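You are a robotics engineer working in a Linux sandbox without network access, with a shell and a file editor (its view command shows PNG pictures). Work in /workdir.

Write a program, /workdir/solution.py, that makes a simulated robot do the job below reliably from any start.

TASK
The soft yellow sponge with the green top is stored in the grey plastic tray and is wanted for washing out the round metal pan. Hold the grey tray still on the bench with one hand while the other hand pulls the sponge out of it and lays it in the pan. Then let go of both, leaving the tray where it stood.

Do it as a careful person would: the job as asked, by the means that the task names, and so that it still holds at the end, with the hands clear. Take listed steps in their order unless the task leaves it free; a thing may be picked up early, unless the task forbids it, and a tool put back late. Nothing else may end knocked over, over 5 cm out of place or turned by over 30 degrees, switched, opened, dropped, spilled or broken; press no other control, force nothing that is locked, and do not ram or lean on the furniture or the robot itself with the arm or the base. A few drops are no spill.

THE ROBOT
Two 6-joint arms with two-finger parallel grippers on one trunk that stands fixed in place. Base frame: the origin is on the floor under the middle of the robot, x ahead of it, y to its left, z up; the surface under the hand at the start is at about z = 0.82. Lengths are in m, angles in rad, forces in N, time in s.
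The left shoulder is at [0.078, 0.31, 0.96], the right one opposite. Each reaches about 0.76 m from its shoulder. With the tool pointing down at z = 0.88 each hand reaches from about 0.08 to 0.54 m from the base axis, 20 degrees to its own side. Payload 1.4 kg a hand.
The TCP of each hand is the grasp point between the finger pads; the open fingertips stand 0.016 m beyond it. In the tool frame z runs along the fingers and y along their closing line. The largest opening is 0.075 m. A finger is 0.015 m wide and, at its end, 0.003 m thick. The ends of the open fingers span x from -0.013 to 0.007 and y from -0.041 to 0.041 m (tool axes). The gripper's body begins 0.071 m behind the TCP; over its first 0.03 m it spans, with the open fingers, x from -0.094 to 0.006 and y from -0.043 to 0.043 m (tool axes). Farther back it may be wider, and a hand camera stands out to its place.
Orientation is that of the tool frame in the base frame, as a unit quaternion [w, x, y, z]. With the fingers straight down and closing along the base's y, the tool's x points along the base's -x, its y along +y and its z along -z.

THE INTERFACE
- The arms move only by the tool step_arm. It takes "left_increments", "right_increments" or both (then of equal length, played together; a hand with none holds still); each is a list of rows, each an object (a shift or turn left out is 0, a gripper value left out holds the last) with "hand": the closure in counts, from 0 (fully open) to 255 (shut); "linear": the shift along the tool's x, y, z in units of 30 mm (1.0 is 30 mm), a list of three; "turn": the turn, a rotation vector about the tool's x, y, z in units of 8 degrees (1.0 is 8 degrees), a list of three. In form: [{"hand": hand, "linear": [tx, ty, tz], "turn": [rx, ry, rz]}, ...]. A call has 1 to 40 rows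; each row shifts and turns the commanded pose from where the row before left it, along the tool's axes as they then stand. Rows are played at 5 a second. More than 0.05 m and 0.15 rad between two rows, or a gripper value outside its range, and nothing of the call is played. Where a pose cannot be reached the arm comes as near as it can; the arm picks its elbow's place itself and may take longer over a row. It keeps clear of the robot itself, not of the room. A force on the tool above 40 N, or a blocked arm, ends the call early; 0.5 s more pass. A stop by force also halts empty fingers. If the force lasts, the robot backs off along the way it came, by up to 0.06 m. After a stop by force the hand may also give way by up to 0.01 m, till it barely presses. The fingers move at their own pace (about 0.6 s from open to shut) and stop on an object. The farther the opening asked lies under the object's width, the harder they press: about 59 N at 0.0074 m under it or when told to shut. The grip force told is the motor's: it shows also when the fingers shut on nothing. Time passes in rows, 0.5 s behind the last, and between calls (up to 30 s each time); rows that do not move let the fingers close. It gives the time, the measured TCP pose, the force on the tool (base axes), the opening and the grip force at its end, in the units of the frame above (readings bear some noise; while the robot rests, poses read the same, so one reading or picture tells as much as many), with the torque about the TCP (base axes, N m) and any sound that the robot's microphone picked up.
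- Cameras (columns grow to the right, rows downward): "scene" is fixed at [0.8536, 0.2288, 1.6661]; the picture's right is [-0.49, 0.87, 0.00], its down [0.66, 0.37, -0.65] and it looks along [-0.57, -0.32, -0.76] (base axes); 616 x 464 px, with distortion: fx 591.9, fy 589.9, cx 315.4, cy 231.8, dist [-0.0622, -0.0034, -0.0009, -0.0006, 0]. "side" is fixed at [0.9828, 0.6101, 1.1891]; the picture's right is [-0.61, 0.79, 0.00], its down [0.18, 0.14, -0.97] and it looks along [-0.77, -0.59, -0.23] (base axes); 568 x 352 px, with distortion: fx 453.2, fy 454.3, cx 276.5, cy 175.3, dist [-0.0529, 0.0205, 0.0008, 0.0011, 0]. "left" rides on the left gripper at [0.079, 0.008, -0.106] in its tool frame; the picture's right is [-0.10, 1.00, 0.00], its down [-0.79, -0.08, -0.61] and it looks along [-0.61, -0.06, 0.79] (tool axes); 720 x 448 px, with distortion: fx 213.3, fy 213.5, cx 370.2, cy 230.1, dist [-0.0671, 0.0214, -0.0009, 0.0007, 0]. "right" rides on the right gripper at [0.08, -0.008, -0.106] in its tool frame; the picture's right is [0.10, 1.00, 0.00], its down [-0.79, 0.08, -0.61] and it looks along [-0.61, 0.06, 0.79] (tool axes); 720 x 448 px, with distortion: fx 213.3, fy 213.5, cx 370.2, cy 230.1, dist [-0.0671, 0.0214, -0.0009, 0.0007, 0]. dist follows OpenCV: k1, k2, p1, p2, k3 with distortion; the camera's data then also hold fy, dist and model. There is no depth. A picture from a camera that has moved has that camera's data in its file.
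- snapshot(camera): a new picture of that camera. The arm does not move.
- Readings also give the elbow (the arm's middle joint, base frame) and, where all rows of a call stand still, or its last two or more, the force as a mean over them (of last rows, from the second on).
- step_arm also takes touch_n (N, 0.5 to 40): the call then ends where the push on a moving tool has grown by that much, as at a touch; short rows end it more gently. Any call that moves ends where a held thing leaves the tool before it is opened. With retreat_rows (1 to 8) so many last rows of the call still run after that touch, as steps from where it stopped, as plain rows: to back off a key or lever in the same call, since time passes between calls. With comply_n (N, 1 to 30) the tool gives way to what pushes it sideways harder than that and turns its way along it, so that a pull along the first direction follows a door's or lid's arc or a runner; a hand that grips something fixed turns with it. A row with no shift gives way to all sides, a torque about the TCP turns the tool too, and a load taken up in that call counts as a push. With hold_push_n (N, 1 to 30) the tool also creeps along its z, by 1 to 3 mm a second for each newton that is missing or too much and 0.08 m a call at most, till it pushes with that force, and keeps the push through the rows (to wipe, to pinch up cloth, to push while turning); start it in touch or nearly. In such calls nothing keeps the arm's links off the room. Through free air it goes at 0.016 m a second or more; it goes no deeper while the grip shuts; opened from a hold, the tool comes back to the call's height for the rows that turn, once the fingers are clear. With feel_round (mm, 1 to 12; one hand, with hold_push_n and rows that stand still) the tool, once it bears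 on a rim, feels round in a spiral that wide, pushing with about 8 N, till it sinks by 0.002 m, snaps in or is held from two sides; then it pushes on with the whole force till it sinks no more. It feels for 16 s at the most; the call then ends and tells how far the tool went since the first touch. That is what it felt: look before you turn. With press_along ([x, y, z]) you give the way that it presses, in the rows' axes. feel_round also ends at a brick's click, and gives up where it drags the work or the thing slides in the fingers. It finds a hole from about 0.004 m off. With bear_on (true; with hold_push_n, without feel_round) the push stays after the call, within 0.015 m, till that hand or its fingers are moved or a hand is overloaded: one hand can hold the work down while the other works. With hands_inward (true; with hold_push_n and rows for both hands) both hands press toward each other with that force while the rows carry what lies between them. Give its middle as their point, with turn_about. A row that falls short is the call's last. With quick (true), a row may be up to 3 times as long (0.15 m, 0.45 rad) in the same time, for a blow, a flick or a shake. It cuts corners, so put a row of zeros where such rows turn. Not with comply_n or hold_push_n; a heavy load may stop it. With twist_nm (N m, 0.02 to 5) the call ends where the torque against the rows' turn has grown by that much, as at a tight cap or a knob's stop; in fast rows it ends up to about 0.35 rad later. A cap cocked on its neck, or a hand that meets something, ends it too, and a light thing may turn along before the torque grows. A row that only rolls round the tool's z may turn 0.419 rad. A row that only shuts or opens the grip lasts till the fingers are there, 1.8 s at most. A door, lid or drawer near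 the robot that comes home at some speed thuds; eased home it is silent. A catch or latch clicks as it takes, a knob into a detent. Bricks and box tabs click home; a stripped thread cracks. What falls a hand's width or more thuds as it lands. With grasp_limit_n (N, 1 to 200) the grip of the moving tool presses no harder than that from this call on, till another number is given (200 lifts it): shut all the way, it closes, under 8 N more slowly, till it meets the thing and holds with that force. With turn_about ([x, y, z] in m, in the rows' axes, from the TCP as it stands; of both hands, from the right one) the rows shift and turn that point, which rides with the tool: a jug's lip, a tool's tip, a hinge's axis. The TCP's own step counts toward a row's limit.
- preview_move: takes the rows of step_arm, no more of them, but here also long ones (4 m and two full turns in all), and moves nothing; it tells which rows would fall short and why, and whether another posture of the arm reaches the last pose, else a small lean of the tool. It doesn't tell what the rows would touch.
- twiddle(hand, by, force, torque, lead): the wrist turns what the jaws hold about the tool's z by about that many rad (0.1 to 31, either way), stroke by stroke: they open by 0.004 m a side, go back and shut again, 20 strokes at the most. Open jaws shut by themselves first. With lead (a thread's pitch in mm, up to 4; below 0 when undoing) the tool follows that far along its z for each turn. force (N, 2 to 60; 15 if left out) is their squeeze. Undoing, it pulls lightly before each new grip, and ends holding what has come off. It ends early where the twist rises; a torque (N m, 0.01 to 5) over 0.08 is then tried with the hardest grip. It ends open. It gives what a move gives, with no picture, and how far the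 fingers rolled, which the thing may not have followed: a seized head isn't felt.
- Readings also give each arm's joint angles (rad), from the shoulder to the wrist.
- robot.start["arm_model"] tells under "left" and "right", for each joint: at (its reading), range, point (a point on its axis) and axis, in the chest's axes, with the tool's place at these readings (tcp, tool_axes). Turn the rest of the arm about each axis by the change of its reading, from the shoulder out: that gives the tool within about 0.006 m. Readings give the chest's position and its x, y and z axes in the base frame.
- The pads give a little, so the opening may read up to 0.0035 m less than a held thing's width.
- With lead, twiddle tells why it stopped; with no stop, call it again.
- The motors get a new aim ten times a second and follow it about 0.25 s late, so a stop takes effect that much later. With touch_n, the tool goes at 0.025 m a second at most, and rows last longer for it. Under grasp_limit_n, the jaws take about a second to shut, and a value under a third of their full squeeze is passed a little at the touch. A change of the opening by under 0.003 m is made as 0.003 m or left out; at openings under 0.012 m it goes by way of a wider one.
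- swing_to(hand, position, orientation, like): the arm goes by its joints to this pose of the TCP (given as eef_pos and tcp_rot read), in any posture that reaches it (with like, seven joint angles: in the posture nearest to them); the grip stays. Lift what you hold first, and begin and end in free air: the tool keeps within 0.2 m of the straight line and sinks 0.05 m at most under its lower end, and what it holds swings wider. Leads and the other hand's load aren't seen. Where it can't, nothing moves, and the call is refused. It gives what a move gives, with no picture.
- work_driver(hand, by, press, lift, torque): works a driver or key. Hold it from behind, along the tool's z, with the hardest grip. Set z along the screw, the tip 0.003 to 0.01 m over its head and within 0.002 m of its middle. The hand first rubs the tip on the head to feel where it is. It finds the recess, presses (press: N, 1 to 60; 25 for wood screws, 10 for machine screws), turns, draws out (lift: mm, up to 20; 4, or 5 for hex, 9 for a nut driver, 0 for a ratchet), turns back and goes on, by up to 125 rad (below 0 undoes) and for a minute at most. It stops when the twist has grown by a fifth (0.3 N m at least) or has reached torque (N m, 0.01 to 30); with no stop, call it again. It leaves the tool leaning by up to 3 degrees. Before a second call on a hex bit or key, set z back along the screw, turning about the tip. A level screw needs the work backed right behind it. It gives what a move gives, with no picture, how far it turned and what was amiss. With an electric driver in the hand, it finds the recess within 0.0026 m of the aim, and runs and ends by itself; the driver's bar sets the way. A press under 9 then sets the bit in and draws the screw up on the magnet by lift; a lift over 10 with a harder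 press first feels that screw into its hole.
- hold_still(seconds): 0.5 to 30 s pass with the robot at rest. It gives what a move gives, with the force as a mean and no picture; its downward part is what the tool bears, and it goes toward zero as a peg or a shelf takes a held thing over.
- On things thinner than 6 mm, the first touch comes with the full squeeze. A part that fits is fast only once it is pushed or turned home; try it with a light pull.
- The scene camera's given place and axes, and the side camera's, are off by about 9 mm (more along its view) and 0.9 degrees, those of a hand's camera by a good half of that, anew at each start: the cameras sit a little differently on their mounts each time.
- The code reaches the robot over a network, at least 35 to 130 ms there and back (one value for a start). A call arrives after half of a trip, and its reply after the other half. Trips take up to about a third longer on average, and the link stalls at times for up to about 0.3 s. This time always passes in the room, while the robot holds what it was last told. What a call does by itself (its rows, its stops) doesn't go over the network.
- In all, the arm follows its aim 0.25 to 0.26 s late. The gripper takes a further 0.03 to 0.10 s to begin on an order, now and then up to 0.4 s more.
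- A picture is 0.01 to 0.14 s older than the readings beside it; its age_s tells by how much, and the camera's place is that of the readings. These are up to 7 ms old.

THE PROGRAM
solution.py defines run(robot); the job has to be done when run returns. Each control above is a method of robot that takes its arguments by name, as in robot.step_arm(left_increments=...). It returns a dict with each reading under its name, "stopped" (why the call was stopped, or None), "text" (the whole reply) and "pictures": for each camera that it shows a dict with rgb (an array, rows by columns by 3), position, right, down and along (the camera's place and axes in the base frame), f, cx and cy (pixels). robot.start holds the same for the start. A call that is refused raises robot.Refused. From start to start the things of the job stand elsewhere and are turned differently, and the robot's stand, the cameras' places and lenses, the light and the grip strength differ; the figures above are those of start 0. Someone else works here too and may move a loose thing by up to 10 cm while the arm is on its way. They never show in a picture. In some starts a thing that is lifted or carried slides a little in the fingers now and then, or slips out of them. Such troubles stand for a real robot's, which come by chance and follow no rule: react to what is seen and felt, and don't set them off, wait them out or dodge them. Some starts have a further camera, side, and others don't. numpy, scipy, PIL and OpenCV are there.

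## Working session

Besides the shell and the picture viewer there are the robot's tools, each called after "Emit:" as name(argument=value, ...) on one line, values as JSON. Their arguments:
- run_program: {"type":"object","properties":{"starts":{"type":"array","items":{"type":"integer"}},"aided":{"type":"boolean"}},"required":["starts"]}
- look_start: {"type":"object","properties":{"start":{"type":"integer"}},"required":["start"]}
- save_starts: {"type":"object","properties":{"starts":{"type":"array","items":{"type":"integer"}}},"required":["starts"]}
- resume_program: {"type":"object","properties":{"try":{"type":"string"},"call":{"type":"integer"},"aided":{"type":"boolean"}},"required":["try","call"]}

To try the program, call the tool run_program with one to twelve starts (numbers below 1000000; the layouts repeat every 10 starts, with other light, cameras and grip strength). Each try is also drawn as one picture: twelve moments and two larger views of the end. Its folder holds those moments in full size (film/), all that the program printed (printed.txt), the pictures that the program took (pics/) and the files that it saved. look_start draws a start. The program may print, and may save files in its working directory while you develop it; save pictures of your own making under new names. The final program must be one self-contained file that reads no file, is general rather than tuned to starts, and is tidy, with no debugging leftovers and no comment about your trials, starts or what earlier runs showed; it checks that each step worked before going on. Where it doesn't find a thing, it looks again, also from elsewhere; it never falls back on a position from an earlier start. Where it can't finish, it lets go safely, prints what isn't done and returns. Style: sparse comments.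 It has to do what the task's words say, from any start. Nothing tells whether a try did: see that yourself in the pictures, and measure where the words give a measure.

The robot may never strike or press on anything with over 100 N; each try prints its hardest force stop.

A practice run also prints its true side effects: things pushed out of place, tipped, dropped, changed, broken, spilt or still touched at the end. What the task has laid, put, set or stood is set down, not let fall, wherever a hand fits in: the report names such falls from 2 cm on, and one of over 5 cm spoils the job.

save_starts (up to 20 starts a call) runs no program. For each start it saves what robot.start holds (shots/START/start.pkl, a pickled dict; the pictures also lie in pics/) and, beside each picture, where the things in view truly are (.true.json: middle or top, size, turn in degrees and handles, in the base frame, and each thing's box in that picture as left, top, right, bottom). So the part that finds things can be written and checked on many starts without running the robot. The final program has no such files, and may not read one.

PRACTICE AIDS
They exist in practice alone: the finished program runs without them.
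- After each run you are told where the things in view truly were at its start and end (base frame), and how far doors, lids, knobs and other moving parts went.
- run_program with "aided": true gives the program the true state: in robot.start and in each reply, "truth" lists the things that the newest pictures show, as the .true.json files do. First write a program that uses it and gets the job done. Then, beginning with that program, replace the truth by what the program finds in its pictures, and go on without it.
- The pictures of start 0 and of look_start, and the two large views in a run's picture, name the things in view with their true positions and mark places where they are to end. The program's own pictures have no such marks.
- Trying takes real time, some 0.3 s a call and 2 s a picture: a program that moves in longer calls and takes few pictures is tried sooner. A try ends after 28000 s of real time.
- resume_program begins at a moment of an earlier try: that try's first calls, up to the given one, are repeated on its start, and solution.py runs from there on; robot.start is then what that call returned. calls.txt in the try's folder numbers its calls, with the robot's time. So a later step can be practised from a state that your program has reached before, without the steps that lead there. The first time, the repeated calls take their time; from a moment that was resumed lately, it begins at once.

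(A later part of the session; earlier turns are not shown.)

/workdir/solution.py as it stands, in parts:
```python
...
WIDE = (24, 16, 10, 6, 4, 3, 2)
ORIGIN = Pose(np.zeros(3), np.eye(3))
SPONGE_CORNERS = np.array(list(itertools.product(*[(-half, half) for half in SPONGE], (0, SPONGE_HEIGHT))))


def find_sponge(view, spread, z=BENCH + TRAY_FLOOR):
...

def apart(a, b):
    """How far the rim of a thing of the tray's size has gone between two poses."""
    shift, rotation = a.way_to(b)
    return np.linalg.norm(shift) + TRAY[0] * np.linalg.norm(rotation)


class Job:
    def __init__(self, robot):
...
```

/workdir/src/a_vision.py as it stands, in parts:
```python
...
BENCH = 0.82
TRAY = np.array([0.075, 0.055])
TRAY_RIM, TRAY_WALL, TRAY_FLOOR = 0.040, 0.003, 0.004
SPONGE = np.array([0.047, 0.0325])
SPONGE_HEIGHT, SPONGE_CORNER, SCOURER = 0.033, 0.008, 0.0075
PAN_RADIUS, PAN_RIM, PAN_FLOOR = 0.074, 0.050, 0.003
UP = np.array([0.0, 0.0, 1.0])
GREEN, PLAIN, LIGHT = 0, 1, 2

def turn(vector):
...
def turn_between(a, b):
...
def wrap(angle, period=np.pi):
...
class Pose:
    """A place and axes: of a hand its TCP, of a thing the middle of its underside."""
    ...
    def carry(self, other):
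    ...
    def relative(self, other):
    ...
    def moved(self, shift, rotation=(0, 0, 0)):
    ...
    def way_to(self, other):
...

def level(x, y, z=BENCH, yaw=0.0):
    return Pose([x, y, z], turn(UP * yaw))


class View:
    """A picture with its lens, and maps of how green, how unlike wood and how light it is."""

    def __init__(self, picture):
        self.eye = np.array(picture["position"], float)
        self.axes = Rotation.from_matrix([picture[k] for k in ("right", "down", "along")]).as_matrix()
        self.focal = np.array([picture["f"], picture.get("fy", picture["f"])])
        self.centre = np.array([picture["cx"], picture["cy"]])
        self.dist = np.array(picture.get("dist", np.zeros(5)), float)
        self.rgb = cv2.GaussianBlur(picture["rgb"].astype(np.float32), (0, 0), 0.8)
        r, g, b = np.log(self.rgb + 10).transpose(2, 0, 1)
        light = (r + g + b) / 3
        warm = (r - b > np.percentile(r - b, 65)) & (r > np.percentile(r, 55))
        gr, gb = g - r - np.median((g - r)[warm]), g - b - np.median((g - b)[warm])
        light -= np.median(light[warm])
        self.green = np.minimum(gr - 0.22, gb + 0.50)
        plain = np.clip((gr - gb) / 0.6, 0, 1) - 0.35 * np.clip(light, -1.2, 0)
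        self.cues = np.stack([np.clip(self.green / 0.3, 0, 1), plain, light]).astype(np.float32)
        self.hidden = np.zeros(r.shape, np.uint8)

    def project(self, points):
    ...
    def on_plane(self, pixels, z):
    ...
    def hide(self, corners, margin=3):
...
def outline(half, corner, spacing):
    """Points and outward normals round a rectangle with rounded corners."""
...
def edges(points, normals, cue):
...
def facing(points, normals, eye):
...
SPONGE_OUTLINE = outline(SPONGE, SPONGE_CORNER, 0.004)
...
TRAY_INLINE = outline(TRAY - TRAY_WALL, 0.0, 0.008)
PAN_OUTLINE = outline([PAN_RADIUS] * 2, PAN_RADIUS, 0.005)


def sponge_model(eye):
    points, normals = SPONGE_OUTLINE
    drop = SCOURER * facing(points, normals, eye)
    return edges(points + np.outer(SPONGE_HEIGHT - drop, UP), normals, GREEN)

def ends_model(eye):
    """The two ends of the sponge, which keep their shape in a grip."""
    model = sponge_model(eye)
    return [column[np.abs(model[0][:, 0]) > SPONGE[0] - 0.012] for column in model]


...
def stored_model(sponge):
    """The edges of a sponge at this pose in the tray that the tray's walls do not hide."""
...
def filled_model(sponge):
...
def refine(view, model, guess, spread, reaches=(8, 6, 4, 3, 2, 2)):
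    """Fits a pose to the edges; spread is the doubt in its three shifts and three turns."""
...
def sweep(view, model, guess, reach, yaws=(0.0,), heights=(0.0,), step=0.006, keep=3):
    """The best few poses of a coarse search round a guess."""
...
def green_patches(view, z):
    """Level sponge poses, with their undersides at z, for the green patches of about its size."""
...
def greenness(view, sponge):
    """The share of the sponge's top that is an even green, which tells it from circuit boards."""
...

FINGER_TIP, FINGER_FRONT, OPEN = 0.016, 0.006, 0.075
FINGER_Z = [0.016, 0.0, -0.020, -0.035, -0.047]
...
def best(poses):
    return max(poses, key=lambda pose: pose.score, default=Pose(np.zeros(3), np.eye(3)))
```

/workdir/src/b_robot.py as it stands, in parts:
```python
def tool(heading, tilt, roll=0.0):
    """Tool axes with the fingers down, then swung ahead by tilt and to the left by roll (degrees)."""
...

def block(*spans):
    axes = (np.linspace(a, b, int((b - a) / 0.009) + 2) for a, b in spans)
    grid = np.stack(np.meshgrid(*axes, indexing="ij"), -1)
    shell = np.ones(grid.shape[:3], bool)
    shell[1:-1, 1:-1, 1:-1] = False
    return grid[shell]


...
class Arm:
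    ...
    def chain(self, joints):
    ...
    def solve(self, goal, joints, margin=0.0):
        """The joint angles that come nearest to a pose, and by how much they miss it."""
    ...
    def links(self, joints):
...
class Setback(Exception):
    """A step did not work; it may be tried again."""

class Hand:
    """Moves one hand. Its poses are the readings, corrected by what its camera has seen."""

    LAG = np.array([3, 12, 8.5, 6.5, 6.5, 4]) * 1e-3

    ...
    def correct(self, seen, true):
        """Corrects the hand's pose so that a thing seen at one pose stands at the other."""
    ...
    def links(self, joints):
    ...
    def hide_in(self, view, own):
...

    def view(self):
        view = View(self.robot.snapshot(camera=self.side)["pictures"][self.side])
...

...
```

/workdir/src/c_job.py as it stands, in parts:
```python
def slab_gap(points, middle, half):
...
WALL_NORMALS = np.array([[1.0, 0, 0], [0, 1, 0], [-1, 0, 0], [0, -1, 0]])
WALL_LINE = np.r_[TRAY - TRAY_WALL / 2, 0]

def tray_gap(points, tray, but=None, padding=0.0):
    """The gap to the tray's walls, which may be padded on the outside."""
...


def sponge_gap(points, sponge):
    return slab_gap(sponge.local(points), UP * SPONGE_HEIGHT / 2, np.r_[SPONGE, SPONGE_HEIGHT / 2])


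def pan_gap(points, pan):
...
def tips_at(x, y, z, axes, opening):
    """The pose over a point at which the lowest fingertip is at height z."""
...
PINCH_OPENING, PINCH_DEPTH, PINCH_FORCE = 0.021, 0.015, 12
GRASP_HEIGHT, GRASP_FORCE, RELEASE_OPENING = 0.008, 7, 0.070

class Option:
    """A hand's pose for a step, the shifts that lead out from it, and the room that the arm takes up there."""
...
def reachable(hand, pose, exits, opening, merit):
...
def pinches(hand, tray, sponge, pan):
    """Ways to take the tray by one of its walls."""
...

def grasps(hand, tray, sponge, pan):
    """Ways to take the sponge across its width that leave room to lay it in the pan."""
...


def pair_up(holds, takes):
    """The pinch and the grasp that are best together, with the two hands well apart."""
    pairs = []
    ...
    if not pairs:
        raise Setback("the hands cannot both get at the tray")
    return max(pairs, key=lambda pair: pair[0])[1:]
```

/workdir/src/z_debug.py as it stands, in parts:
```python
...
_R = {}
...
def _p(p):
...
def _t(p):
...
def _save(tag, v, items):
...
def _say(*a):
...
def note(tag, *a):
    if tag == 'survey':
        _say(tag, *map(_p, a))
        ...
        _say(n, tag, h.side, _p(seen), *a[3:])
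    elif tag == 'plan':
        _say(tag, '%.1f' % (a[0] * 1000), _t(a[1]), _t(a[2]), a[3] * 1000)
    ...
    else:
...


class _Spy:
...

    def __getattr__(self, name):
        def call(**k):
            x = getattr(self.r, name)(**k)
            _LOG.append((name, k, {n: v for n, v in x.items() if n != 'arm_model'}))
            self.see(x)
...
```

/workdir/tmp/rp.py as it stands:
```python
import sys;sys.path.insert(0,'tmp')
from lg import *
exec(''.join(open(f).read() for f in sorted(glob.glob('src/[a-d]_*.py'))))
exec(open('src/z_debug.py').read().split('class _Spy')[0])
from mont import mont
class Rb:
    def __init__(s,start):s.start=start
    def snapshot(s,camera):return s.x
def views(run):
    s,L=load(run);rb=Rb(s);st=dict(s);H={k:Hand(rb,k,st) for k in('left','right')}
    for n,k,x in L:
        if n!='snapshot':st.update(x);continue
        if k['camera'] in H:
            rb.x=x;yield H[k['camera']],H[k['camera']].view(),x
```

View /workdir/tmp/m1.png

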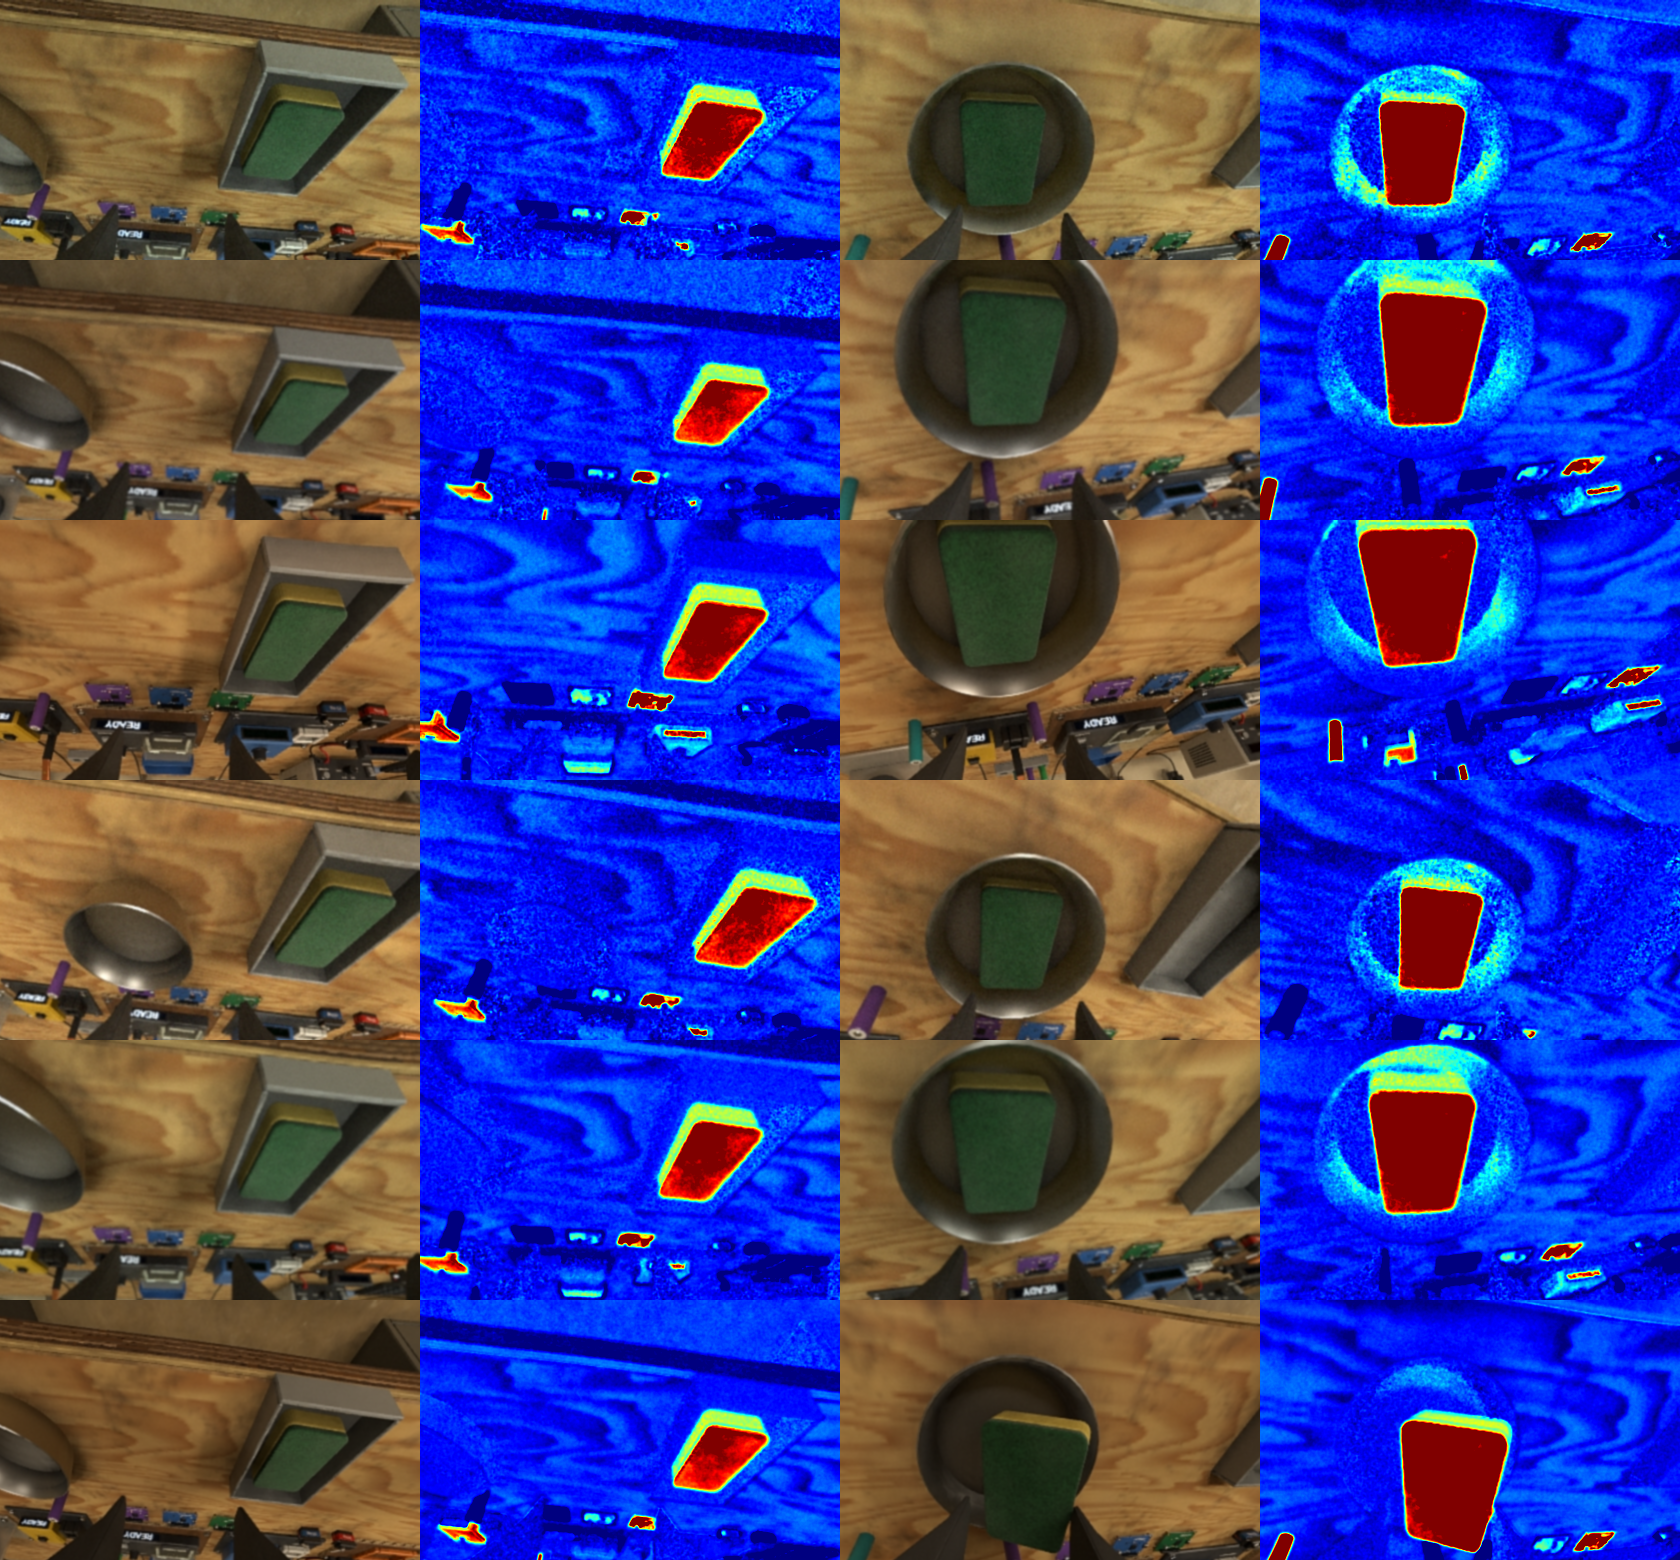

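```bash
cd /workdir && mkdir -p tmp/src_v1 && cp src/* tmp/src_v1/ && python - <<'E'
s=open('src/a_vision.py').read()
s=s.replace('GREEN, PLAIN, LIGHT = 0, 1, 2','GREEN, PLAIN, LIGHT, FOAM = range(4)')
s=s.replace('''maps of how green, how unlike wood and how light it is."""''','''maps of how green, how grey, how light and how sponge-coloured it is."""''')
s=s.replace('''        self.cues = np.stack([np.clip(self.green / 0.3, 0, 1), plain, light]).astype(np.float32)
''','''        foam = np.clip((gr + 0.6 * gb - 0.04) / 0.2, 0, 1)
        self.cues = np.stack([np.clip(self.green / 0.3, 0, 1), plain, light, foam]).astype(np.float32)
''')
s=s.replace('''def ends_model(eye):''','''def tumbled_model(eye):
    """The sponge seen from any side: its outline, and the line between green and yellow."""
    points, normals = SPONGE_OUTLINE
    front = facing(points, normals, eye)
    top, bottom = front != (eye[2] > SPONGE_HEIGHT), front != (eye[2] < 0)
    parts = [edges(points[top] + SPONGE_HEIGHT * UP, normals[top] + UP, GREEN),
             edges(points[bottom], normals[bottom] - UP, FOAM),
             edges(points[front] + (SPONGE_HEIGHT - SCOURER) * UP, 0.01 * normals[front] - UP, GREEN)]
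    for k in np.flatnonzero(front != np.roll(front, 1)):
        post = points[k] + np.outer(np.linspace(0.003, SPONGE_HEIGHT - 0.003, 7), UP)
        parts.append((post, np.tile(UP, (7, 1)), np.tile(normals[k], (7, 1)), np.full(7, FOAM)))
    return [np.concatenate(column) for column in zip(*parts)]


def ends_model(eye):''')
s=s.replace('''PAN_OUTLINE = outline([PAN_RADIUS] * 2, PAN_RADIUS, 0.005)
''','''PAN_OUTLINE = outline([PAN_RADIUS] * 2, PAN_RADIUS, 0.005)
SPONGE_MIDDLE = SPONGE_HEIGHT / 2 * UP
SPONGE_LAYERS = np.array([outline(SPONGE, SPONGE_CORNER, 0.006)[0] + z * UP
                          for z in (0, SPONGE_HEIGHT - SCOURER, SPONGE_HEIGHT)])
SPONGE_HULL = np.vstack(SPONGE_LAYERS[::2])
''')
s=s.replace('''FINGER_TIP, FINGER_FRONT, OPEN''','''def overlap(view, sponge, blob):
    """How well the sponge's green and yellow, drawn at this pose, cover a blob of the picture."""
    pixels = np.rint(view.project(sponge.place(SPONGE_LAYERS))).astype(np.int32)
    layers = [(1, pixels[:2]), (2, pixels[1:])]
    drawn = np.zeros_like(view.hidden)
    for label, layer in layers[::1 if sponge.local(view.eye)[2] > SPONGE_HEIGHT - SCOURER else -1]:
        cv2.fillConvexPoly(drawn, cv2.convexHull(layer.reshape(-1, 2)), label)
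    (left, top), (right, bottom) = np.maximum(pixels.min(axis=(0, 1)), 0), np.maximum(pixels.max(axis=(0, 1)), 0) + 1
    box = np.s_[top:bottom, left:right]
    drawn, (green, _, _, foam) = drawn[box] * (1 - view.hidden[box]), view.cues[(..., *box)]
    matched = green[drawn == 2].sum() + (foam * (1 - green))[drawn == 1].sum()
    return matched / (np.count_nonzero(blob) + np.count_nonzero(drawn[~blob[box]]) + 1)


def foam_blobs(view):
    """Sponge-coloured blobs of about the sponge's size within reach: a mask and the middle pixel of each."""
    mask = cv2.morphologyEx(((view.cues[FOAM] > 0.7) & (view.hidden == 0)).astype(np.uint8), cv2.MORPH_OPEN, np.ones((5, 5)))
    count, labels, stats, middles = cv2.connectedComponentsWithStats(mask)
    for k in range(1, count):
        x, y, z = view.on_plane(middles[k], BENCH + 0.025)[0]
        area = stats[k, cv2.CC_STAT_AREA] * (([x, y, z] - view.eye) @ view.axes[2] / view.focal[0]) ** 2
        if 0.001 < area < 0.02 and 0.2 < x < 0.62 and abs(y) < 0.6:
            yield labels == k, middles[k]


FINGER_TIP, FINGER_FRONT, OPEN''')
open('src/a_vision.py','w').write(s)

s=open('src/b_robot.py').read()
a=s.index('    def view(self):')
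s=s[:a]+'''    def cloud(self):
        return np.vstack([self.pose.place(self.shape(self.opening)), self.links(self.joints)])

    def view(self):
        view = View(self.robot.snapshot(camera=self.side)["pictures"][self.side])
        self.register(view)
        self.hide_in(view, own=True)
        return view

    def register(self, view):
        camera = self.pose.carry(self.camera)
        view.eye, view.axes = camera.at, camera.axes.T

    def halt(self, why):
        self.aim, self.sense, self.bias = self.reading, np.zeros(6), np.zeros(6)
        raise Setback(f"the {self.side} hand {why}")

    def play(self, rows, **options):
        for first in range(0, len(rows), 40):
            try:
                self.state.update(self.robot.step_arm(**{self.side + "_increments": rows[first:first + 40]}, **options))
            except self.robot.Refused as refusal:
                self.halt(f"was refused a move: {refusal}")
            if self.state["stopped"]:
                self.halt(f"was stopped: {self.state['stopped']}")

    def grip(self, opening, force=200):
        self.play([{"hand": int(round(255 * (1 - opening / OPEN)))}] + [{}] * (8 if force < 200 else 2),
                  grasp_limit_n=force)

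    def move(self, *goals, pace=0.022, free=True):
        """Goes straight from pose to pose; each joint's aim leads it by what its friction holds it back."""
        pose = self.reading
        joints = turned = self.arm.solve(pose, self.joints)[0]
        rows = []
        for goal in map(self.as_read, goals):
            shift, rotation = pose.way_to(goal)
            count = int(max(np.linalg.norm(shift) / pace, np.linalg.norm(rotation) / (4 * pace))) + 1
            for part in np.arange(1, count + 1) / count:
                joints = self.arm.solve(pose.moved(part * shift, part * rotation), joints)[0]
                moving = np.abs(joints - turned) > 0.002
                self.sense = np.where(moving, np.sign(joints - turned), self.sense)
                turned = np.where(moving, joints, turned)
                aim = joints + self.bias + self.sense * self.LAG
                rows += self.rows_to(self.arm.chain(aim)[0])
            pose = goal
        self.play(rows + [{}] * 2)
        if apart(self.reading, self.arm.chain(joints)[0]) > 0.04:
            self.halt("has fallen short")
        if free:
            self.bias += np.clip(joints - self.arm.solve(self.reading, joints)[0], -0.012, 0.012)

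    def rows_to(self, aim):
        shift, rotation = self.aim.way_to(aim)
        count = int(max(np.linalg.norm(shift) / 0.045, np.linalg.norm(rotation) / 0.14)) + 1
        rows = []
        for _ in range(count):
            rows.append({"linear": (shift @ self.aim.axes / count / 0.03).tolist(),
                         "turn": (np.degrees(rotation) @ self.aim.axes / count / 8).tolist()})
            self.aim = self.aim.moved(shift / count, rotation / count)
        return rows

    def miss(self, goal):
        shift, rotation = self.pose.way_to(goal)
        return max(np.linalg.norm(shift), 0.1 * np.linalg.norm(rotation))

    def come_down(self, goal, above):
        """Lines up over a goal, then goes down to it slowly."""
        start = goal.moved(above)
        for _ in range(4):
            if self.miss(start) > 0.0015:
                self.move(start, pace=0.012)
        self.move(goal, pace=0.008, free=False)
        if self.miss(goal) > 0.004:
            self.move(self.pose, pace=0.008, free=False) if False else None
        if self.miss(goal) > 0.012:
            raise Setback(f"the {self.side} hand has not got down to its place")

    def rise(self, height):
        """Draws the fingers out from round a thing, and lifts the hand to this height over the bench."""
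        pose = self.pose
        missing = BENCH + height - pose.at[2]
        if missing > 0.004:
            out = pose.moved(way_out(pose) * min(missing, 0.036))
            self.move(out, out.moved([0, 0.25 * self.sign, 1] * np.maximum(missing - 0.036, 0)), pace=0.012)
'''
s=s.replace('''        if self.miss(goal) > 0.004:
            self.move(self.pose, pace=0.008, free=False) if False else None
''','')
s=s.replace('''out.moved([0, 0.25 * self.sign, 1] * np.maximum(missing - 0.036, 0))''','''out.moved(np.array([0, 0.25 * self.sign, 1]) * max(missing - 0.036, 0))''')
s=s.replace('''def block(*spans):''','''def way_out(pose):
    """The shift, for each metre of height, that draws a hand up along its fingers' faces."""
    side = pose.axes[:, 1]
    rise = UP - side[2] * side
    return rise / rise[2] + 0.2 * np.cross(side, UP)


def block(*spans):''')
open('src/b_robot.py','w').write(s)

s=open('src/a_vision.py').read()
s=s.replace('''class View:''','''def apart(a, b):
    """How far the rim of a thing of the tray's size has gone between two poses."""
    shift, rotation = a.way_to(b)
    return np.linalg.norm(shift) + TRAY[0] * np.linalg.norm(rotation)


class View:''')
open('src/a_vision.py','w').write(s)

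s=open('src/c_job.py').read()
s=s.replace('''GRASP_HEIGHT, GRASP_FORCE, RELEASE_OPENING = 0.008, 7, 0.070''','''GRASP_DEPTH, GRASP_FORCE, CARRY_HEIGHT = 0.025, 7, 0.068''')
s=s.replace('''    return slab_gap(sponge.local(points), UP * SPONGE_HEIGHT / 2, np.r_[SPONGE, SPONGE_HEIGHT / 2])''','''    return slab_gap(sponge.local(points), SPONGE_MIDDLE, np.r_[SPONGE, SPONGE_HEIGHT / 2])''')
a=s.index('def grasps(');b=s.index('def pair_up(')
s=s[:a]+'''def upper_faces(sponge):
    """The sponge's faces that look up and fit between the fingers, as poses, each with its half length."""
    for axes in Rotation.create_group("O").as_matrix():
        half = np.abs(axes.T) @ np.r_[SPONGE, SPONGE_HEIGHT / 2]
        face = sponge.carry(Pose(SPONGE_MIDDLE + half[2] * axes[:, 2], axes))
        if half[1] < OPEN / 2 and face.axes[2, 2] > 0.6 and face.axes[0, 0] > -0.5:
            yield face, half[0]


def grasps(hand, tray, sponge, pan):
    """Ways to take the sponge that leave room to lay it in the pan."""
    options, shape = [], hand.shape(OPEN)
    for (face, length), offset, tilt in itertools.product(
            upper_faces(sponge), (-0.02, -0.01, 0, 0.01, 0.02), (8, 15, 22, 29, 36, 44)):
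        laid = tips_at(offset, 0, PAN_FLOOR + SPONGE_HEIGHT - GRASP_DEPTH, tool(0, tilt), OPEN)
        room = pan_gap(laid.place(shape), ORIGIN)
        if room < 0.002 or abs(offset) > length - 0.015:
            continue
        for roll in (0, -5 * hand.sign, -9 * hand.sign) if face.axes[2, 2] > 0.97 else (-16, -8, 0, 8, 16):
            middle = face.carry(tips_at(offset, 0, -GRASP_DEPTH, tool(0, tilt, roll), OPEN))
            points, fits = middle.place(shape), []
            points = points[points[:, 2] < max(BENCH + PAN_RIM, points[:, 2].min()) + 0.015]
            for aside, higher in itertools.product((-0.003, 0, 0.003), (0, 0.005, 0.010)):
                shift = face.axes @ [0, aside, higher]
                gap = min(tray_gap(points + shift, tray, padded=True), pan_gap(points + shift, pan),
                          points[:, 2].min() + shift[2] - BENCH - 0.002)
                merit = min(2 * gap - 0.002, gap, 0.5 * gap + 0.002, 0.005) - 0.8 * abs(aside) - 0.3 * higher
                fits.append((merit, gap, middle.moved(shift)))
            merit, gap, pose = max(fits, key=lambda fit: fit[0])
            if gap > -0.002:
                rise = 0.036 * way_out(pose)
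                merit = 2 * merit + min(room, 0.012) - 0.25 * abs(offset) - 2e-5 * roll ** 2
                merit += 0.02 * abs(face.axes[:, 2] @ sponge.axes[:, 2])
                options += reachable(hand, pose, [rise, rise + [0, 0.012 * hand.sign, 0.02]], OPEN, merit)
    return options


def lays(hand, held, pan):
    """Ways to lay the held sponge in the middle of the pan, as flat as the hand can."""
    fits, shape, hull = [], hand.shape(OPEN), held.place(SPONGE_HULL)
    for tilt, roll in itertools.product(range(0, 60, 4), (-40, -25, -15, -10, -5, 0, 5, 10, 15, 25, 40)):
        axes = tool(0, tilt, roll)
        x, y, _ = axes @ held.place(SPONGE_MIDDLE)
        pose = Pose([-x, -y, PAN_FLOOR - min((hull @ axes[2]).min(), (shape @ axes[2]).min() - 0.002)], axes)
        room = pan_gap(pose.place(shape), ORIGIN)
        lean = np.degrees(np.arccos(min(abs(axes[2] @ held.axes[:, 2]), 1)))
        if room > 0:
            fits.append((2 * min(room, 0.006) - 0.0005 * max(lean, 6) - 0.0002 * abs(roll), pose))
    options = []
    for merit, pose in sorted(fits, key=lambda fit: -fit[0]):
        for heading in (-0.7, -0.35, 0, 0.35, 0.7):
            turned = level(*pan.at, heading).carry(pose)
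            rise = 0.036 * way_out(turned)
            options += reachable(hand, turned, [rise, CARRY_HEIGHT * UP], OPEN, merit - 0.01 * abs(heading))
        if len(options) > 15:
            break
    return options


'''+s[b:]
a=s.index('def tray_gap(');b=s.index('def sponge_gap(')
s=s[:a]+'''def tray_gap(points, tray, but=None, padded=False):
    """The gap to the tray's walls; padded, they are thick on the side away from the lowest point."""
    local = tray.local(points)
    inside = np.all(np.abs(local[np.argmin(local[:, 2]), :2]) < TRAY)
    padding = 0.01 * padded
    return min(slab_gap(local, normal * (WALL_LINE + (padding if inside else -padding)) + UP * TRAY_RIM / 2,
                        np.where(normal, padding, WALL_LINE) + [TRAY_WALL / 2, TRAY_WALL / 2, TRAY_RIM / 2])
               for wall, normal in enumerate(WALL_NORMALS) if wall != but)


'''+s[b:]
s=s.replace('''    """The pinch and the grasp that are best together, with the two hands well apart."""''','''    """The options of the two hands that are best together, with the hands well apart."""''')
s=s.replace('''        raise Setback("the hands cannot both get at the tray")
    return max(pairs, key=lambda pair: pair[0])[1:]''','''        raise NoRoom("there is no room for both hands")
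    return max(pairs, key=lambda pair: pair[0])[1:]''')
open('src/c_job.py','w').write(s)
s=open('src/b_robot.py').read()
s=s.replace('''class Hand:''','''class NoRoom(Setback):
    """The hands cannot reach their places together."""


class Hand:''')
open('src/b_robot.py','w').write(s)
s=open('src/a_vision.py').read()
s=s.replace('''def level(x, y, z=BENCH''','''ORIGIN = Pose(np.zeros(3), np.eye(3))


def level(x, y, z=BENCH''')
s=s.replace('default=Pose(np.zeros(3), np.eye(3)))','default=ORIGIN)')
open('src/a_vision.py','w').write(s)
E
cat > src/d_flow.py <<'E'


LOOSE = [0.02, 0.02, 0.02, 0.08, 0.08, 0.1]
UPRIGHT = [0.01, 0.01, 0.02, 0, 0, 0.1]
WIDE = (24, 16, 10, 6, 4, 3, 2)
TUMBLES = Rotation.from_euler("ZYX", list(itertools.product(
    range(0, 360, 15), (-25, 0, 25, 90), (0, 20, 40, 60, 90, 120, 140, 160, 180))), degrees=True).as_matrix()


def find(view, model, guess, spread, reach, yaws=(0.0,), heights=(0.0,), keep=4):
    return best(refine(view, model, pose, spread, (5, 4, 3, 2, 2))
                for pose in sweep(view, model, guess, reach, yaws, heights, keep=keep))


def find_near(view, model, guess, spread, reach):
    seen = refine(view, model, guess, spread)
    return seen if seen.score > 0.8 else best([seen, find(view, model, guess, spread, reach, heights=(-0.012, 0, 0.012))])


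def find_stored(view, spread):
    fits = [refine(view, sponge_model, patch, spread) for patch in green_patches(view, BENCH + TRAY_FLOOR)]
    return best(fit for fit in fits if greenness(view, fit) > 0.8)


def find_tumbled(view, expected=None):
    """Finds the sponge however it lies, first where it is expected."""
    def fit(guess, blob):
        sponge = refine(view, tumbled_model, guess, [0.015] * 3 + [0.2] * 3, (10, 7, 5, 3, 2, 2))
        sponge.score = (sponge.score + overlap(view, sponge, blob)) / 2
        return sponge

    blobs = list(foam_blobs(view))
    fits = [fit(expected, blob) for blob, _ in blobs if expected]
    if best(fits).score < 0.7:
        for blob, pixel in blobs:
            guesses = []
            for axes in TUMBLES:
                height = BENCH + PAN_FLOOR - ((SPONGE_HULL - SPONGE_MIDDLE) @ axes[2]).min()
                guesses.append(Pose(view.on_plane(pixel, height)[0] - axes @ SPONGE_MIDDLE, axes))
            fits += [fit(guess, blob) for guess in sorted(guesses, key=lambda g: -overlap(view, g, blob))[:12]]
    return best(fits)


def find_tray(view, guess, inside):
    """Fits the tray with the sponge in it; gives the tray's pose and the sponge's pose in the tray."""
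    def with_sponge(tray):
        shifted = refine(view, stored_model(inside), tray, [0.01, 0.01, 0, 0, 0, 0.1], WIDE)
        lying = tray.relative(shifted.carry(inside)) if shifted.score > 0.6 else inside
        return refine(view, filled_model(lying), tray, LOOSE, (3, 2, 2)), lying

    guesses = [guess]
    sponge = find_stored(view, LOOSE)
    if sponge.score > 0.4:
        yaw = guess.yaw + wrap(sponge.yaw - guess.carry(inside).yaw)
        guesses.append(level(*sponge.at[:2], BENCH, yaw))
    starts = guesses + [refine(view, stored_model(inside), pose, LOOSE, WIDE) for pose in guesses]
    fits = [with_sponge(refine(view, model, pose, LOOSE)) for pose in starts for model in (filled_model(inside), tray_model)]
    if max(fit.score for fit, _ in fits) < 0.85:
        fits += [with_sponge(find(view, model, pose, LOOSE, 0.03, (-0.1, 0, 0.1), np.arange(-2, 3) * 0.012))
                 for pose in guesses for model in (filled_model(inside), tray_model)]
    return max(fits, key=lambda fit: fit[0].score - 3 * apart(fit[1], inside))


def on_bench(view, seen):
    """Slides a pose that was seen from afar along the line of sight till it stands on the bench."""
    x, y, _ = view.eye + (seen.at - view.eye) * (BENCH - view.eye[2]) / (seen.at[2] - view.eye[2])
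    return level(x, y, BENCH, seen.yaw)


class Job:
    def __init__(self, robot):
        self.robot, self.state = robot, dict(robot.start)
        self.hands = [Hand(robot, side, self.state) for side in ("left", "right")]
        self.holder, self.taker = self.hands
        self.tray = self.pan = self.sponge = None
        self.held = self.taken_at = None
        self.holding = self.laid = False

    # Seeing

    def view(self, hand):
        view = hand.view()
        self.hands[hand is self.hands[0]].hide_in(view, own=False)
        return view

    def scene(self):
        return View(self.robot.snapshot(camera="scene")["pictures"]["scene"])

    def search(self, name, finder):
        """Looks over the whole bench, from one place after another, till the finder sees its thing."""
        def views():
            yield self.scene()
            for hand in [self.taker] if self.holding else [self.taker, self.holder]:
                for aside in (0.15, 0.35):
                    hand.rise(0.14)
                    hand.move(Pose([0.33, aside * hand.sign, BENCH + 0.2], tool(0, 18)))
                    yield self.view(hand)
                yield self.scene()

        for view in views():
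            seen = finder(view)
            note("search", name, view, seen)
            if seen.score > 0.6:
                return on_bench(view, seen)
        raise Setback(f"the {name} is not to be seen")

    def search_tray(self):
        def finder(view):
            sponge = find_stored(view, UPRIGHT)
            fits = [find(view, tray_model, sponge, UPRIGHT, 0.03, np.arange(-3, 4) * 0.1)] if sponge.score > 0.5 else []
            if best(fits).score < 0.6 and self.tray:
                fits.append(find(view, tray_model, self.tray, UPRIGHT, 0.12, np.arange(-3, 4) * 0.15))
            return best(fits)

        tray = self.search("tray", finder)
        if not self.tray or self.stored():
            self.sponge = tray.moved(TRAY_FLOOR * UP)
        self.tray = tray

    def search_pan(self):
        self.pan = self.search("pan", lambda view: find(view, pan_model, level(0.4, 0), UPRIGHT, 0.5, keep=5))

    def stored(self):
        """Whether the sponge was last seen lying in the tray, green side up."""
        return bool(self.sponge and self.sponge.axes[2, 2] > 0.98
                    and np.all(np.abs(self.tray.local(self.sponge.at)) < [0.035, 0.03, 0.015]))

    def level_by(self, hand, seen):
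        """Corrects the hand's height and lean by a thing that stands on the bench; gives that thing's pose."""
        upright = turn(turn_between(seen.axes, level(0, 0, 0, seen.yaw).axes))
        x, y, _ = hand.pose.at + upright @ (seen.at - hand.pose.at)
        true = level(x, y, BENCH, seen.yaw)
        hand.correct(seen, true)
        return true

    def fit_tray(self, view):
        """The tray's pose in a picture; what the picture shows of the sponge in it is noted."""
        if self.stored():
            seen, inside = find_tray(view, self.tray, self.tray.relative(self.sponge))
            note("tray", view, seen, seen.carry(inside))
            if seen.score > 0.6 and greenness(view, seen.carry(inside)) > 0.5:
                self.sponge = self.tray.carry(inside)
                return seen
            self.sponge = None
        seen = find_near(view, tray_model, self.tray, LOOSE, 0.03)
        note("tray", view, seen, seen)
        return seen

    def see_tray(self, hand):
        """The holder's look places the tray; the taker's look corrects the taker. Gives how far off it was."""
        stored, before = self.stored(), self.tray
        seen = self.fit_tray(self.view(hand))
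        if seen.score < 0.6:
            self.sponge = before.moved(TRAY_FLOOR * UP) if stored else self.sponge
            raise Setback("the tray is not in view")
        if hand is self.holder:
            self.tray = self.level_by(hand, seen)
            if stored and self.sponge:
                self.sponge = self.tray.carry(before.relative(self.sponge))
        else:
            hand.correct(seen, self.tray)
        return apart(seen, before)

    def see_pan(self, view):
        seen = find_near(view, pan_model, self.pan, [0.02, 0.02, 0.01, 0.03, 0.03, 0], 0.13)
        note("pan", view, seen)
        if seen.score > 0.55:
            self.pan = self.level_by(self.taker, seen)
            self.taker.register(view)
        return seen.score > 0.55

    def see_sponge(self):
        """Finds the sponge with the taker's camera, along with the tray or the pan beside it."""
        hand = self.taker
        view = self.view(hand)
        if not self.stored():
            self.see_pan(view)
        tray = self.fit_tray(view)
        if tray.score > 0.6 and np.linalg.norm((hand.pose.at - self.tray.at)[:2]) < 0.2:
            pan = hand.pose.relative(self.pan)
            hand.correct(tray, self.tray)
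            hand.register(view)
            if not self.stored():
                self.pan = level(*hand.pose.carry(pan).at[:2])
        if not self.stored():
            seen = find_tumbled(view, self.sponge)
            note("sponge", view, seen)
            self.sponge = seen if seen.score > 0.55 else None
        if not self.sponge:
            raise Setback("the sponge is not in view")

    def see_held(self):
        """Checks that the sponge is in the fingers and finds how it sits there; gives the picture without it."""
        hand = self.taker
        if hand.opening < 0.012:
            raise Setback("the sponge is not in the fingers")
        view, guess = self.view(hand), hand.pose.carry(self.held)
        model = ends_model if guess.axes[2, 2] > 0.7 else tumbled_model
        seen = refine(view, model, guess, [0.008, 0.003, 0.005, 0.05, 0.12, 0.05])
        if seen.score < 0.7:
            seen = best([seen, refine(view, model, guess, [0.015, 0.005, 0.015, 0.1, 0.3, 0.1], WIDE)])
        note("sponge", view, seen, _t(seen.relative(hand.pose)), _t(self.held.relative(ORIGIN)), hand.opening, hand.squeeze)
        if seen.score > 0.5:
            self.held = hand.pose.relative(seen)
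        view.hide(hand.pose.carry(self.held).place(SPONGE_HULL))
        return view

    def recover_sponge(self):
        """Looks down from where the hand is, else searches the bench and goes to look there."""
        hand, place = self.taker, self.taker.pose.at
        for last in (False, True):
            y = hand.sign * max(hand.sign * place[1], hand.sign * self.tray.at[1] + 0.11)
            hand.move(Pose([min(place[0] - 0.02, 0.4), y, BENCH + 0.15], tool(0, 20)))
            try:
                return self.see_sponge()
            except Setback:
                if last:
                    raise
                place = self.search("sponge", find_tumbled).at

    # The steps

    def stand_by(self):
        """Brings both hands to where their cameras overlook the tray."""
        goals = {hand: Pose(self.tray.at + [-0.04, 0.115 * hand.sign, 0.16], tool(0, 30)) for hand in self.hands}
        for hand in sorted(goals, key=lambda hand: hand.sign * (hand.pose.at[1] - goals[hand].at[1])):
            hand.move(goals[hand], pace=0.03)

    def pinched(self):
        return 0.002 < self.holder.opening < 0.006 and self.holder.squeeze > 3

    def hold_tray(self):
        self.search_tray()
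        self.search_pan()
        self.holder, self.taker = self.hands[::1 if self.pan.at[1] < self.tray.at[1] + 0.05 else -1]
        hand = self.holder
        self.stand_by()
        self.see_tray(hand)
        if not self.sponge:
            self.recover_sponge()
            self.stand_by()
        self.see_sponge()
        gap, hold, take = pair_up(pinches(hand, self.tray, self.sponge, self.pan),
                                  grasps(self.taker, self.tray, self.sponge, self.pan))
        note("plan", gap, self.tray.relative(hold.pose), self.tray.relative(take.pose), take.exits[0])
        planned, pinch, (low, high) = self.tray, self.tray.relative(hold.pose), hold.exits
        hand.grip(PINCH_OPENING)
        for shift in (high + 0.02 * UP, high - 0.01 * UP):
            hand.move(self.tray.carry(pinch).moved(shift))
            self.see_tray(hand)
            if apart(planned, self.tray) > 0.035:
                raise Setback("the tray has moved")
        goal = self.tray.carry(pinch)
        hand.move(goal.moved(low), pace=0.012)
        if apart(self.fit_tray(self.view(self.taker)), planned) > 0.012:
            raise Setback("the tray has moved")
        hand.come_down(goal, low)
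        note("at", hand, goal)
        hand.grip(0.009)
        hand.grip(0, PINCH_FORCE)
        note("at", hand, goal)
        if not self.pinched():
            raise Setback("the fingers have missed the tray's wall")
        self.holding = True

    def beside_holder(self, options):
        gap, _, option = pair_up([Option(self.holder.pose, [], self.holder.cloud(), 0)], options)
        note("plan", gap, self.tray.relative(self.holder.pose), self.tray.relative(option.pose), option.exits[0])
        return option

    def take_sponge(self):
        hand = self.taker
        self.see_sponge() if self.sponge else self.recover_sponge()
        take = self.beside_holder(grasps(hand, self.tray, self.sponge, self.pan))
        planned, grasp, (low, high) = self.sponge, self.sponge.relative(take.pose), take.exits
        for shift in (high + [0, 0.025 * hand.sign, 0.015], high):
            hand.move(self.sponge.carry(grasp).moved(shift))
            self.see_sponge()
            if apart(planned, self.sponge) > (0.012 if self.stored() else 0.035):
                raise Setback("the sponge has moved")
        goal = self.sponge.carry(grasp)
        hand.come_down(goal, low)
        note("at", hand, goal)
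        if not self.pinched():
            raise Setback("the tray is no longer held")
        self.held, self.sponge, self.taken_at = hand.pose.relative(self.sponge), None, goal
        hand.grip(0, GRASP_FORCE)
        note("at", hand, goal)
        self.see_held()
        hand.move(goal.moved(low), goal.moved(high), pace=0.01)
        note("at", hand, goal.moved(high))

    def lift_sponge(self):
        hand = self.taker
        missing = BENCH + CARRY_HEIGHT - hand.pose.carry(self.held).place(SPONGE_HULL)[:, 2].min()
        if missing > 0.014:
            hand.rise(hand.pose.at[2] - BENCH + missing)

    def lay_sponge(self):
        hand, above = self.taker, CARRY_HEIGHT * UP
        self.lift_sponge()
        lay = self.beside_holder(lays(hand, self.held, self.pan))
        for _ in range(6):
            way = (lay.pose.at - hand.pose.at) * [1, 1, 0]
            far = np.linalg.norm(way) > 0.11
            hand.move(lay.pose.moved(above - far * 0.08 * way / np.linalg.norm(way)))
            if not self.see_pan(self.see_held()):
                self.search_pan()
                raise Setback("the pan has moved")
            lay = self.beside_holder(lays(hand, self.held, self.pan))
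            if np.linalg.norm((lay.pose.at - hand.pose.at)[:2]) < 0.02:
                break
        else:
            raise Setback("the hand does not get over the pan")
        hand.come_down(lay.pose, above - 0.008 * UP)
        note("at", hand, lay.pose)
        if hand.opening < 0.012:
            raise Setback("the sponge is not in the fingers")
        self.release_sponge(lay.pose.at[2] - BENCH)

    def release_sponge(self, height):
        hand = self.taker
        sponge = hand.pose.carry(self.held)
        resting = sponge.place(SPONGE_MIDDLE)[2]
        hand.grip(OPEN)
        for rise in (0.036, 0.09):
            hand.rise(height + rise)
            view = self.view(hand)
            self.see_pan(view)
            sponge = find_tumbled(view, sponge)
            note("sponge", view, sponge)
            x, y, z = sponge.place(SPONGE_MIDDLE)
            if sponge.score < 0.5 or z > max(resting + 0.008, BENCH + 0.028) or np.hypot(*(self.pan.at[:2] - [x, y])) > 0.035:
                raise Setback("the sponge does not lie in the pan")
        self.held, self.sponge, self.laid = None, sponge, True

    def let_go(self, hand):
        """Opens a hand and lifts it clear."""
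        if hand is self.holder:
            self.holding = False
        opening = PINCH_OPENING if hand is self.holder else OPEN
        if hand.opening < opening - 0.003:
            hand.grip(opening)
        hand.rise(0.14)

    def regroup(self, trouble):
        """After a setback each hand keeps what it still has, or lets go and rises."""
        if self.held:
            self.taker.grip(0, GRASP_FORCE)
            self.held = self.held if self.taker.opening > 0.012 else None
        if not self.held:
            self.let_go(self.taker)
            if not (self.holding and self.pinched()) or isinstance(trouble, NoRoom):
                self.let_go(self.holder)

    def advance(self):
        if not self.held:
            if not self.holding:
                self.hold_tray()
            self.take_sponge()
        self.lay_sponge()

    def put_back(self):
        """Sets a sponge that is still held down where it was taken."""
        if self.held and self.taker.opening > 0.012:
            self.lift_sponge()
            above = 0.036 * way_out(self.taken_at)
            self.taker.move(self.taken_at.moved(above + 0.03 * UP))
            self.taker.come_down(self.taken_at, above)

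    def check_tray(self):
        if self.laid and self.see_tray(self.holder) > 0.03:
            raise Setback("the tray does not stand where it stood")


def run(robot):
    job, trouble = Job(robot), None
    for _ in range(10):
        try:
            if trouble:
                job.regroup(trouble)
            job.advance()
            break
        except Setback as setback:
            trouble = setback
            print(f"Setback: {trouble}.")
            note("setback", trouble)
    for step in (job.put_back, lambda: job.let_go(job.taker), lambda: job.let_go(job.holder), job.check_tray):
        try:
            step()
        except Setback as setback:
            print(f"Not done: {setback}.")
    print("The sponge lies in the pan." if job.laid else "Not done: the sponge is not laid in the pan.")
E
python - <<'E'
s=open('/workdir/src/z_debug.py').read()
a=s.index("    if tag == 'survey':");b=s.index("    elif tag == 'plan':")
s=s[:a]+'''    if tag == 'search':
        name, v, seen = a
        n = _save(tag, v, [(seen, dict(tray=tray_model, pan=pan_model, sponge=tumbled_model)[name], (0, 0, 255))])
        _say(n, tag, name, _p(seen))
    elif tag == 'tray':
        v, seen, sp = a
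        n = _save(tag, v, [(seen, tray_model, (0, 0, 255))] + [(sp, sponge_model, (255, 0, 255))] * (sp is not seen))
        _say(n, tag, _p(seen), '| sp', seen.relative(sp).at[:2] * 1000, '%.1f' % np.degrees(seen.relative(sp).yaw))
    elif tag == 'pan':
        v, seen = a
        _say(_save(tag, v, [(seen, pan_model, (0, 0, 255))]), tag, _p(seen))
    elif tag == 'sponge':
        v, seen = a[:2]
        _say(_save(tag, v, [(seen, tumbled_model, (255, 0, 255))]), tag, _p(seen), 'mid', seen.place(SPONGE_MIDDLE) * 1000, *a[2:])
'''+s[b:]
s=s.replace('''            x = getattr(self.r, name)(**k)
''','''            x = self.drop(name, k) or getattr(self.r, name)(**k)
''')
s=s.replace('''    def __getattr__(self, name):''','''    def drop(self, name, k):
        rows = k.get('right_increments')
        if not (_DROP and name == 'step_arm' and rows and _LOG) or 'dropped' in _R:
            return
        st = [x for n, _, x in _LOG if n == 'step_arm'][-1:]
        if not st or not (0.02 < st[0]['right_grip_width'] < 0.065 and st[0]['right_eef_pos'][2] > 0.885):
            return
        if 'left' not in _R:
            rng = np.random.default_rng(int(self.start['pictures']['scene']['rgb'].sum()) + _DROP)
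            D = self.truth['parts tray'][1] - self.truth['soil pan'][1]
            _R['left'] = self.truth['parts tray'][1] - rng.choice([rng.uniform(0.025, 0.085), rng.uniform(D - 0.105, D - 0.02), rng.uniform(0.02, D - 0.01)], p=[.4, .4, .2])
        y = st[0]['right_eef_pos'][1] - 0.003
        for i, r in enumerate(rows):
            dy = r.get('linear', [0, 0, 0])[1] * 0.03
            if y + dy < _R['left']:
                f = min(max((y - _R['left']) / max(-dy, 1e-6), 0), 1)
                _R['dropped'] = 1
                self.r.step_arm(right_increments=rows[:i] + [{'linear': [v * f for v in r.get('linear', [0, 0, 0])]}, {}])
                self.r.step_arm(right_increments=[{'hand': 0}, {}], grasp_limit_n=200)
                x = self.r.step_arm(right_increments=[{'hand': 255}, {}], grasp_limit_n=7)
                x['stopped'] = 'practice drop at y %.3f' % _R['left']
                return x
            y += dy

    def __getattr__(self, name):''')
s=s.replace('_R = {}\n','_R = {}\n_DROP = 0\n')
open('/workdir/src/z_debug.py','w').write(s)
E
cd /workdir; cat > tmp/build.sh <<'E'
cd /workdir; if [ "$1" = final ]; then cat src/[a-d]_*.py | python tmp/strip.py > solution.py; else cat src/[a-d]_*.py src/z_debug.py | sed "s/^_DROP = 0/_DROP = ${1:-0}/" > solution.py; fi; python -c "import solution" && wc -l solution.py
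E
sh tmp/build.sh 1
cat > tmp/y2.py <<'E'
exec(open('tmp/rp.py').read())
import time
for run in ('011_start8','011_start9','011_start11','011_start18'):
    vs=list(views(run))
    for h,v,x in (vs[1],vs[-1]):
        t=time.time();s=find_tumbled(v);print(run,_p(s),s.place(SPONGE_MIDDLE)*1000,[np.array(q['centre'])*1000 for q in x['truth'] if q['name']=='sponge'],'%.1fs'%(time.time()-t))
E
python tmp/y2.py; python tmp/p3.py
```

```text
1295 solution.py
011_start8 [383.1  81.  826.9] r[ -2.8  -1.4 179.8] s0.93 [382.6  80.7 843.3] [array([378.,  70., 840.])] 0.5s
011_start8 [ 423.7 -283.6  821.5] r[-0.6 -1.3  1.2] s0.94 [ 423.3 -283.4  838. ] [array([ 416., -281.,  840.])] 0.7s
011_start9 [426.7  81.1 820.4] r[0.9 0.3 1. ] s0.92 [426.8  80.8 836.9] [array([426.,  70., 840.])] 0.5s
011_start9 [ 443.6 -245.2  821.9] r[ 1.  -0.5 -1.6] s0.90 [ 443.4 -245.5  838.4] [array([ 437., -245.,  840.])] 0.8s
011_start11 [451.5  65.6 811.9] r[  3.1   2.3 179.8] s0.93 [452.   66.1 828.4] [array([453.,  70., 840.])] 0.5s
011_start11 [ 428.8 -318.8  818.3] r[  3.6   1.  179.6] s0.95 [ 429.5 -318.6  834.8] [array([ 429., -321.,  840.])] 0.5s
011_start18 [383.4  84.8 827.6] r[ 1.  -1.4 -0.4] s0.93 [383.   84.5 844.1] [array([378.,  70., 840.])] 0.4s
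011_start18 [ 422.3 -259.9  884.7] r[29.1 -2.4  3.9] s0.92 [ 421.9 -268.   899.1] [array([ 419., -269.,  900.])] 0.7s
0 3.8s 16.3 [-47.5  53.5  38.9] [ -0.   0. -56.] [10.   0.  31.2] [ -0.   9. -22.]
      [2, 9, 8] 14.7 [10.  -3.  31.2] [ -0.   9. -22.] tray gap 1.2
      [-7, -7, -8] 11.0 [ 0.   3.  41.1] [ -0.   9. -15.] tray gap 3.9
      [-8, 10, -9] there is no room for both hands
      [0, 13, 0] 7.9 [ 0.  -3.  31.2] [ -0.   9. -22.] tray gap -0.8
2 5.3s 19.4 [-47.5  53.5  38.9] [ -0.   0. -56.] [10.   0.  31.1] [ -0.   9. -15.]
      [2, 9, 8] 13.0 [ 0.  -3.  31.1] [ -0.   9. -15.] tray gap 2.4
      [-7, -7, -8] 10.8 [10.   3.  41.2] [ -0.   9. -22.] tray gap 2.6
      [-8, 10, -9] there is no room for both hands
      [0, 13, 0] 10.5 [ 0.  -3.  31.1] [ -0.   9. -15.] tray gap -0.7
3 3.2s 9.4 [-47.5  53.5  38.9] [ -0.   0. -56.] [10.   0.  28.4] [ -0.   5. -29.]
      [2, 9, 8] 8.8 [10. -3. 31.] [ -0.   9. -29.] tray gap 1.3
      [-7, -7, -8] 11.4 [10.   3.  41.2] [ -0.   9. -22.] tray gap 2.6
      [-8, 10, -9] there is no room for both hands
      [0, 13, 0] there is no room for both hands
4 5.5s 17.0 [-73.5  27.5  38.9] [-90.   0. -56.] [ 0.   0.  28.1] [ 0.  5. -8.]
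      [2, 9, 8] 13.4 [ 0.  -3.  30.8] [ 0.  9. -8.] tray gap 1.8
      [-7, -7, -8] 14.1 [ 0.   3.  40.8] [-0.  9. -8.] tray gap 3.4
      [-8, 10, -9] there is no room for both hands
      [0, 13, 0] 14.8 [ 0.  -3.  30.8] [ 0.  9. -8.] tray gap -0.6
```

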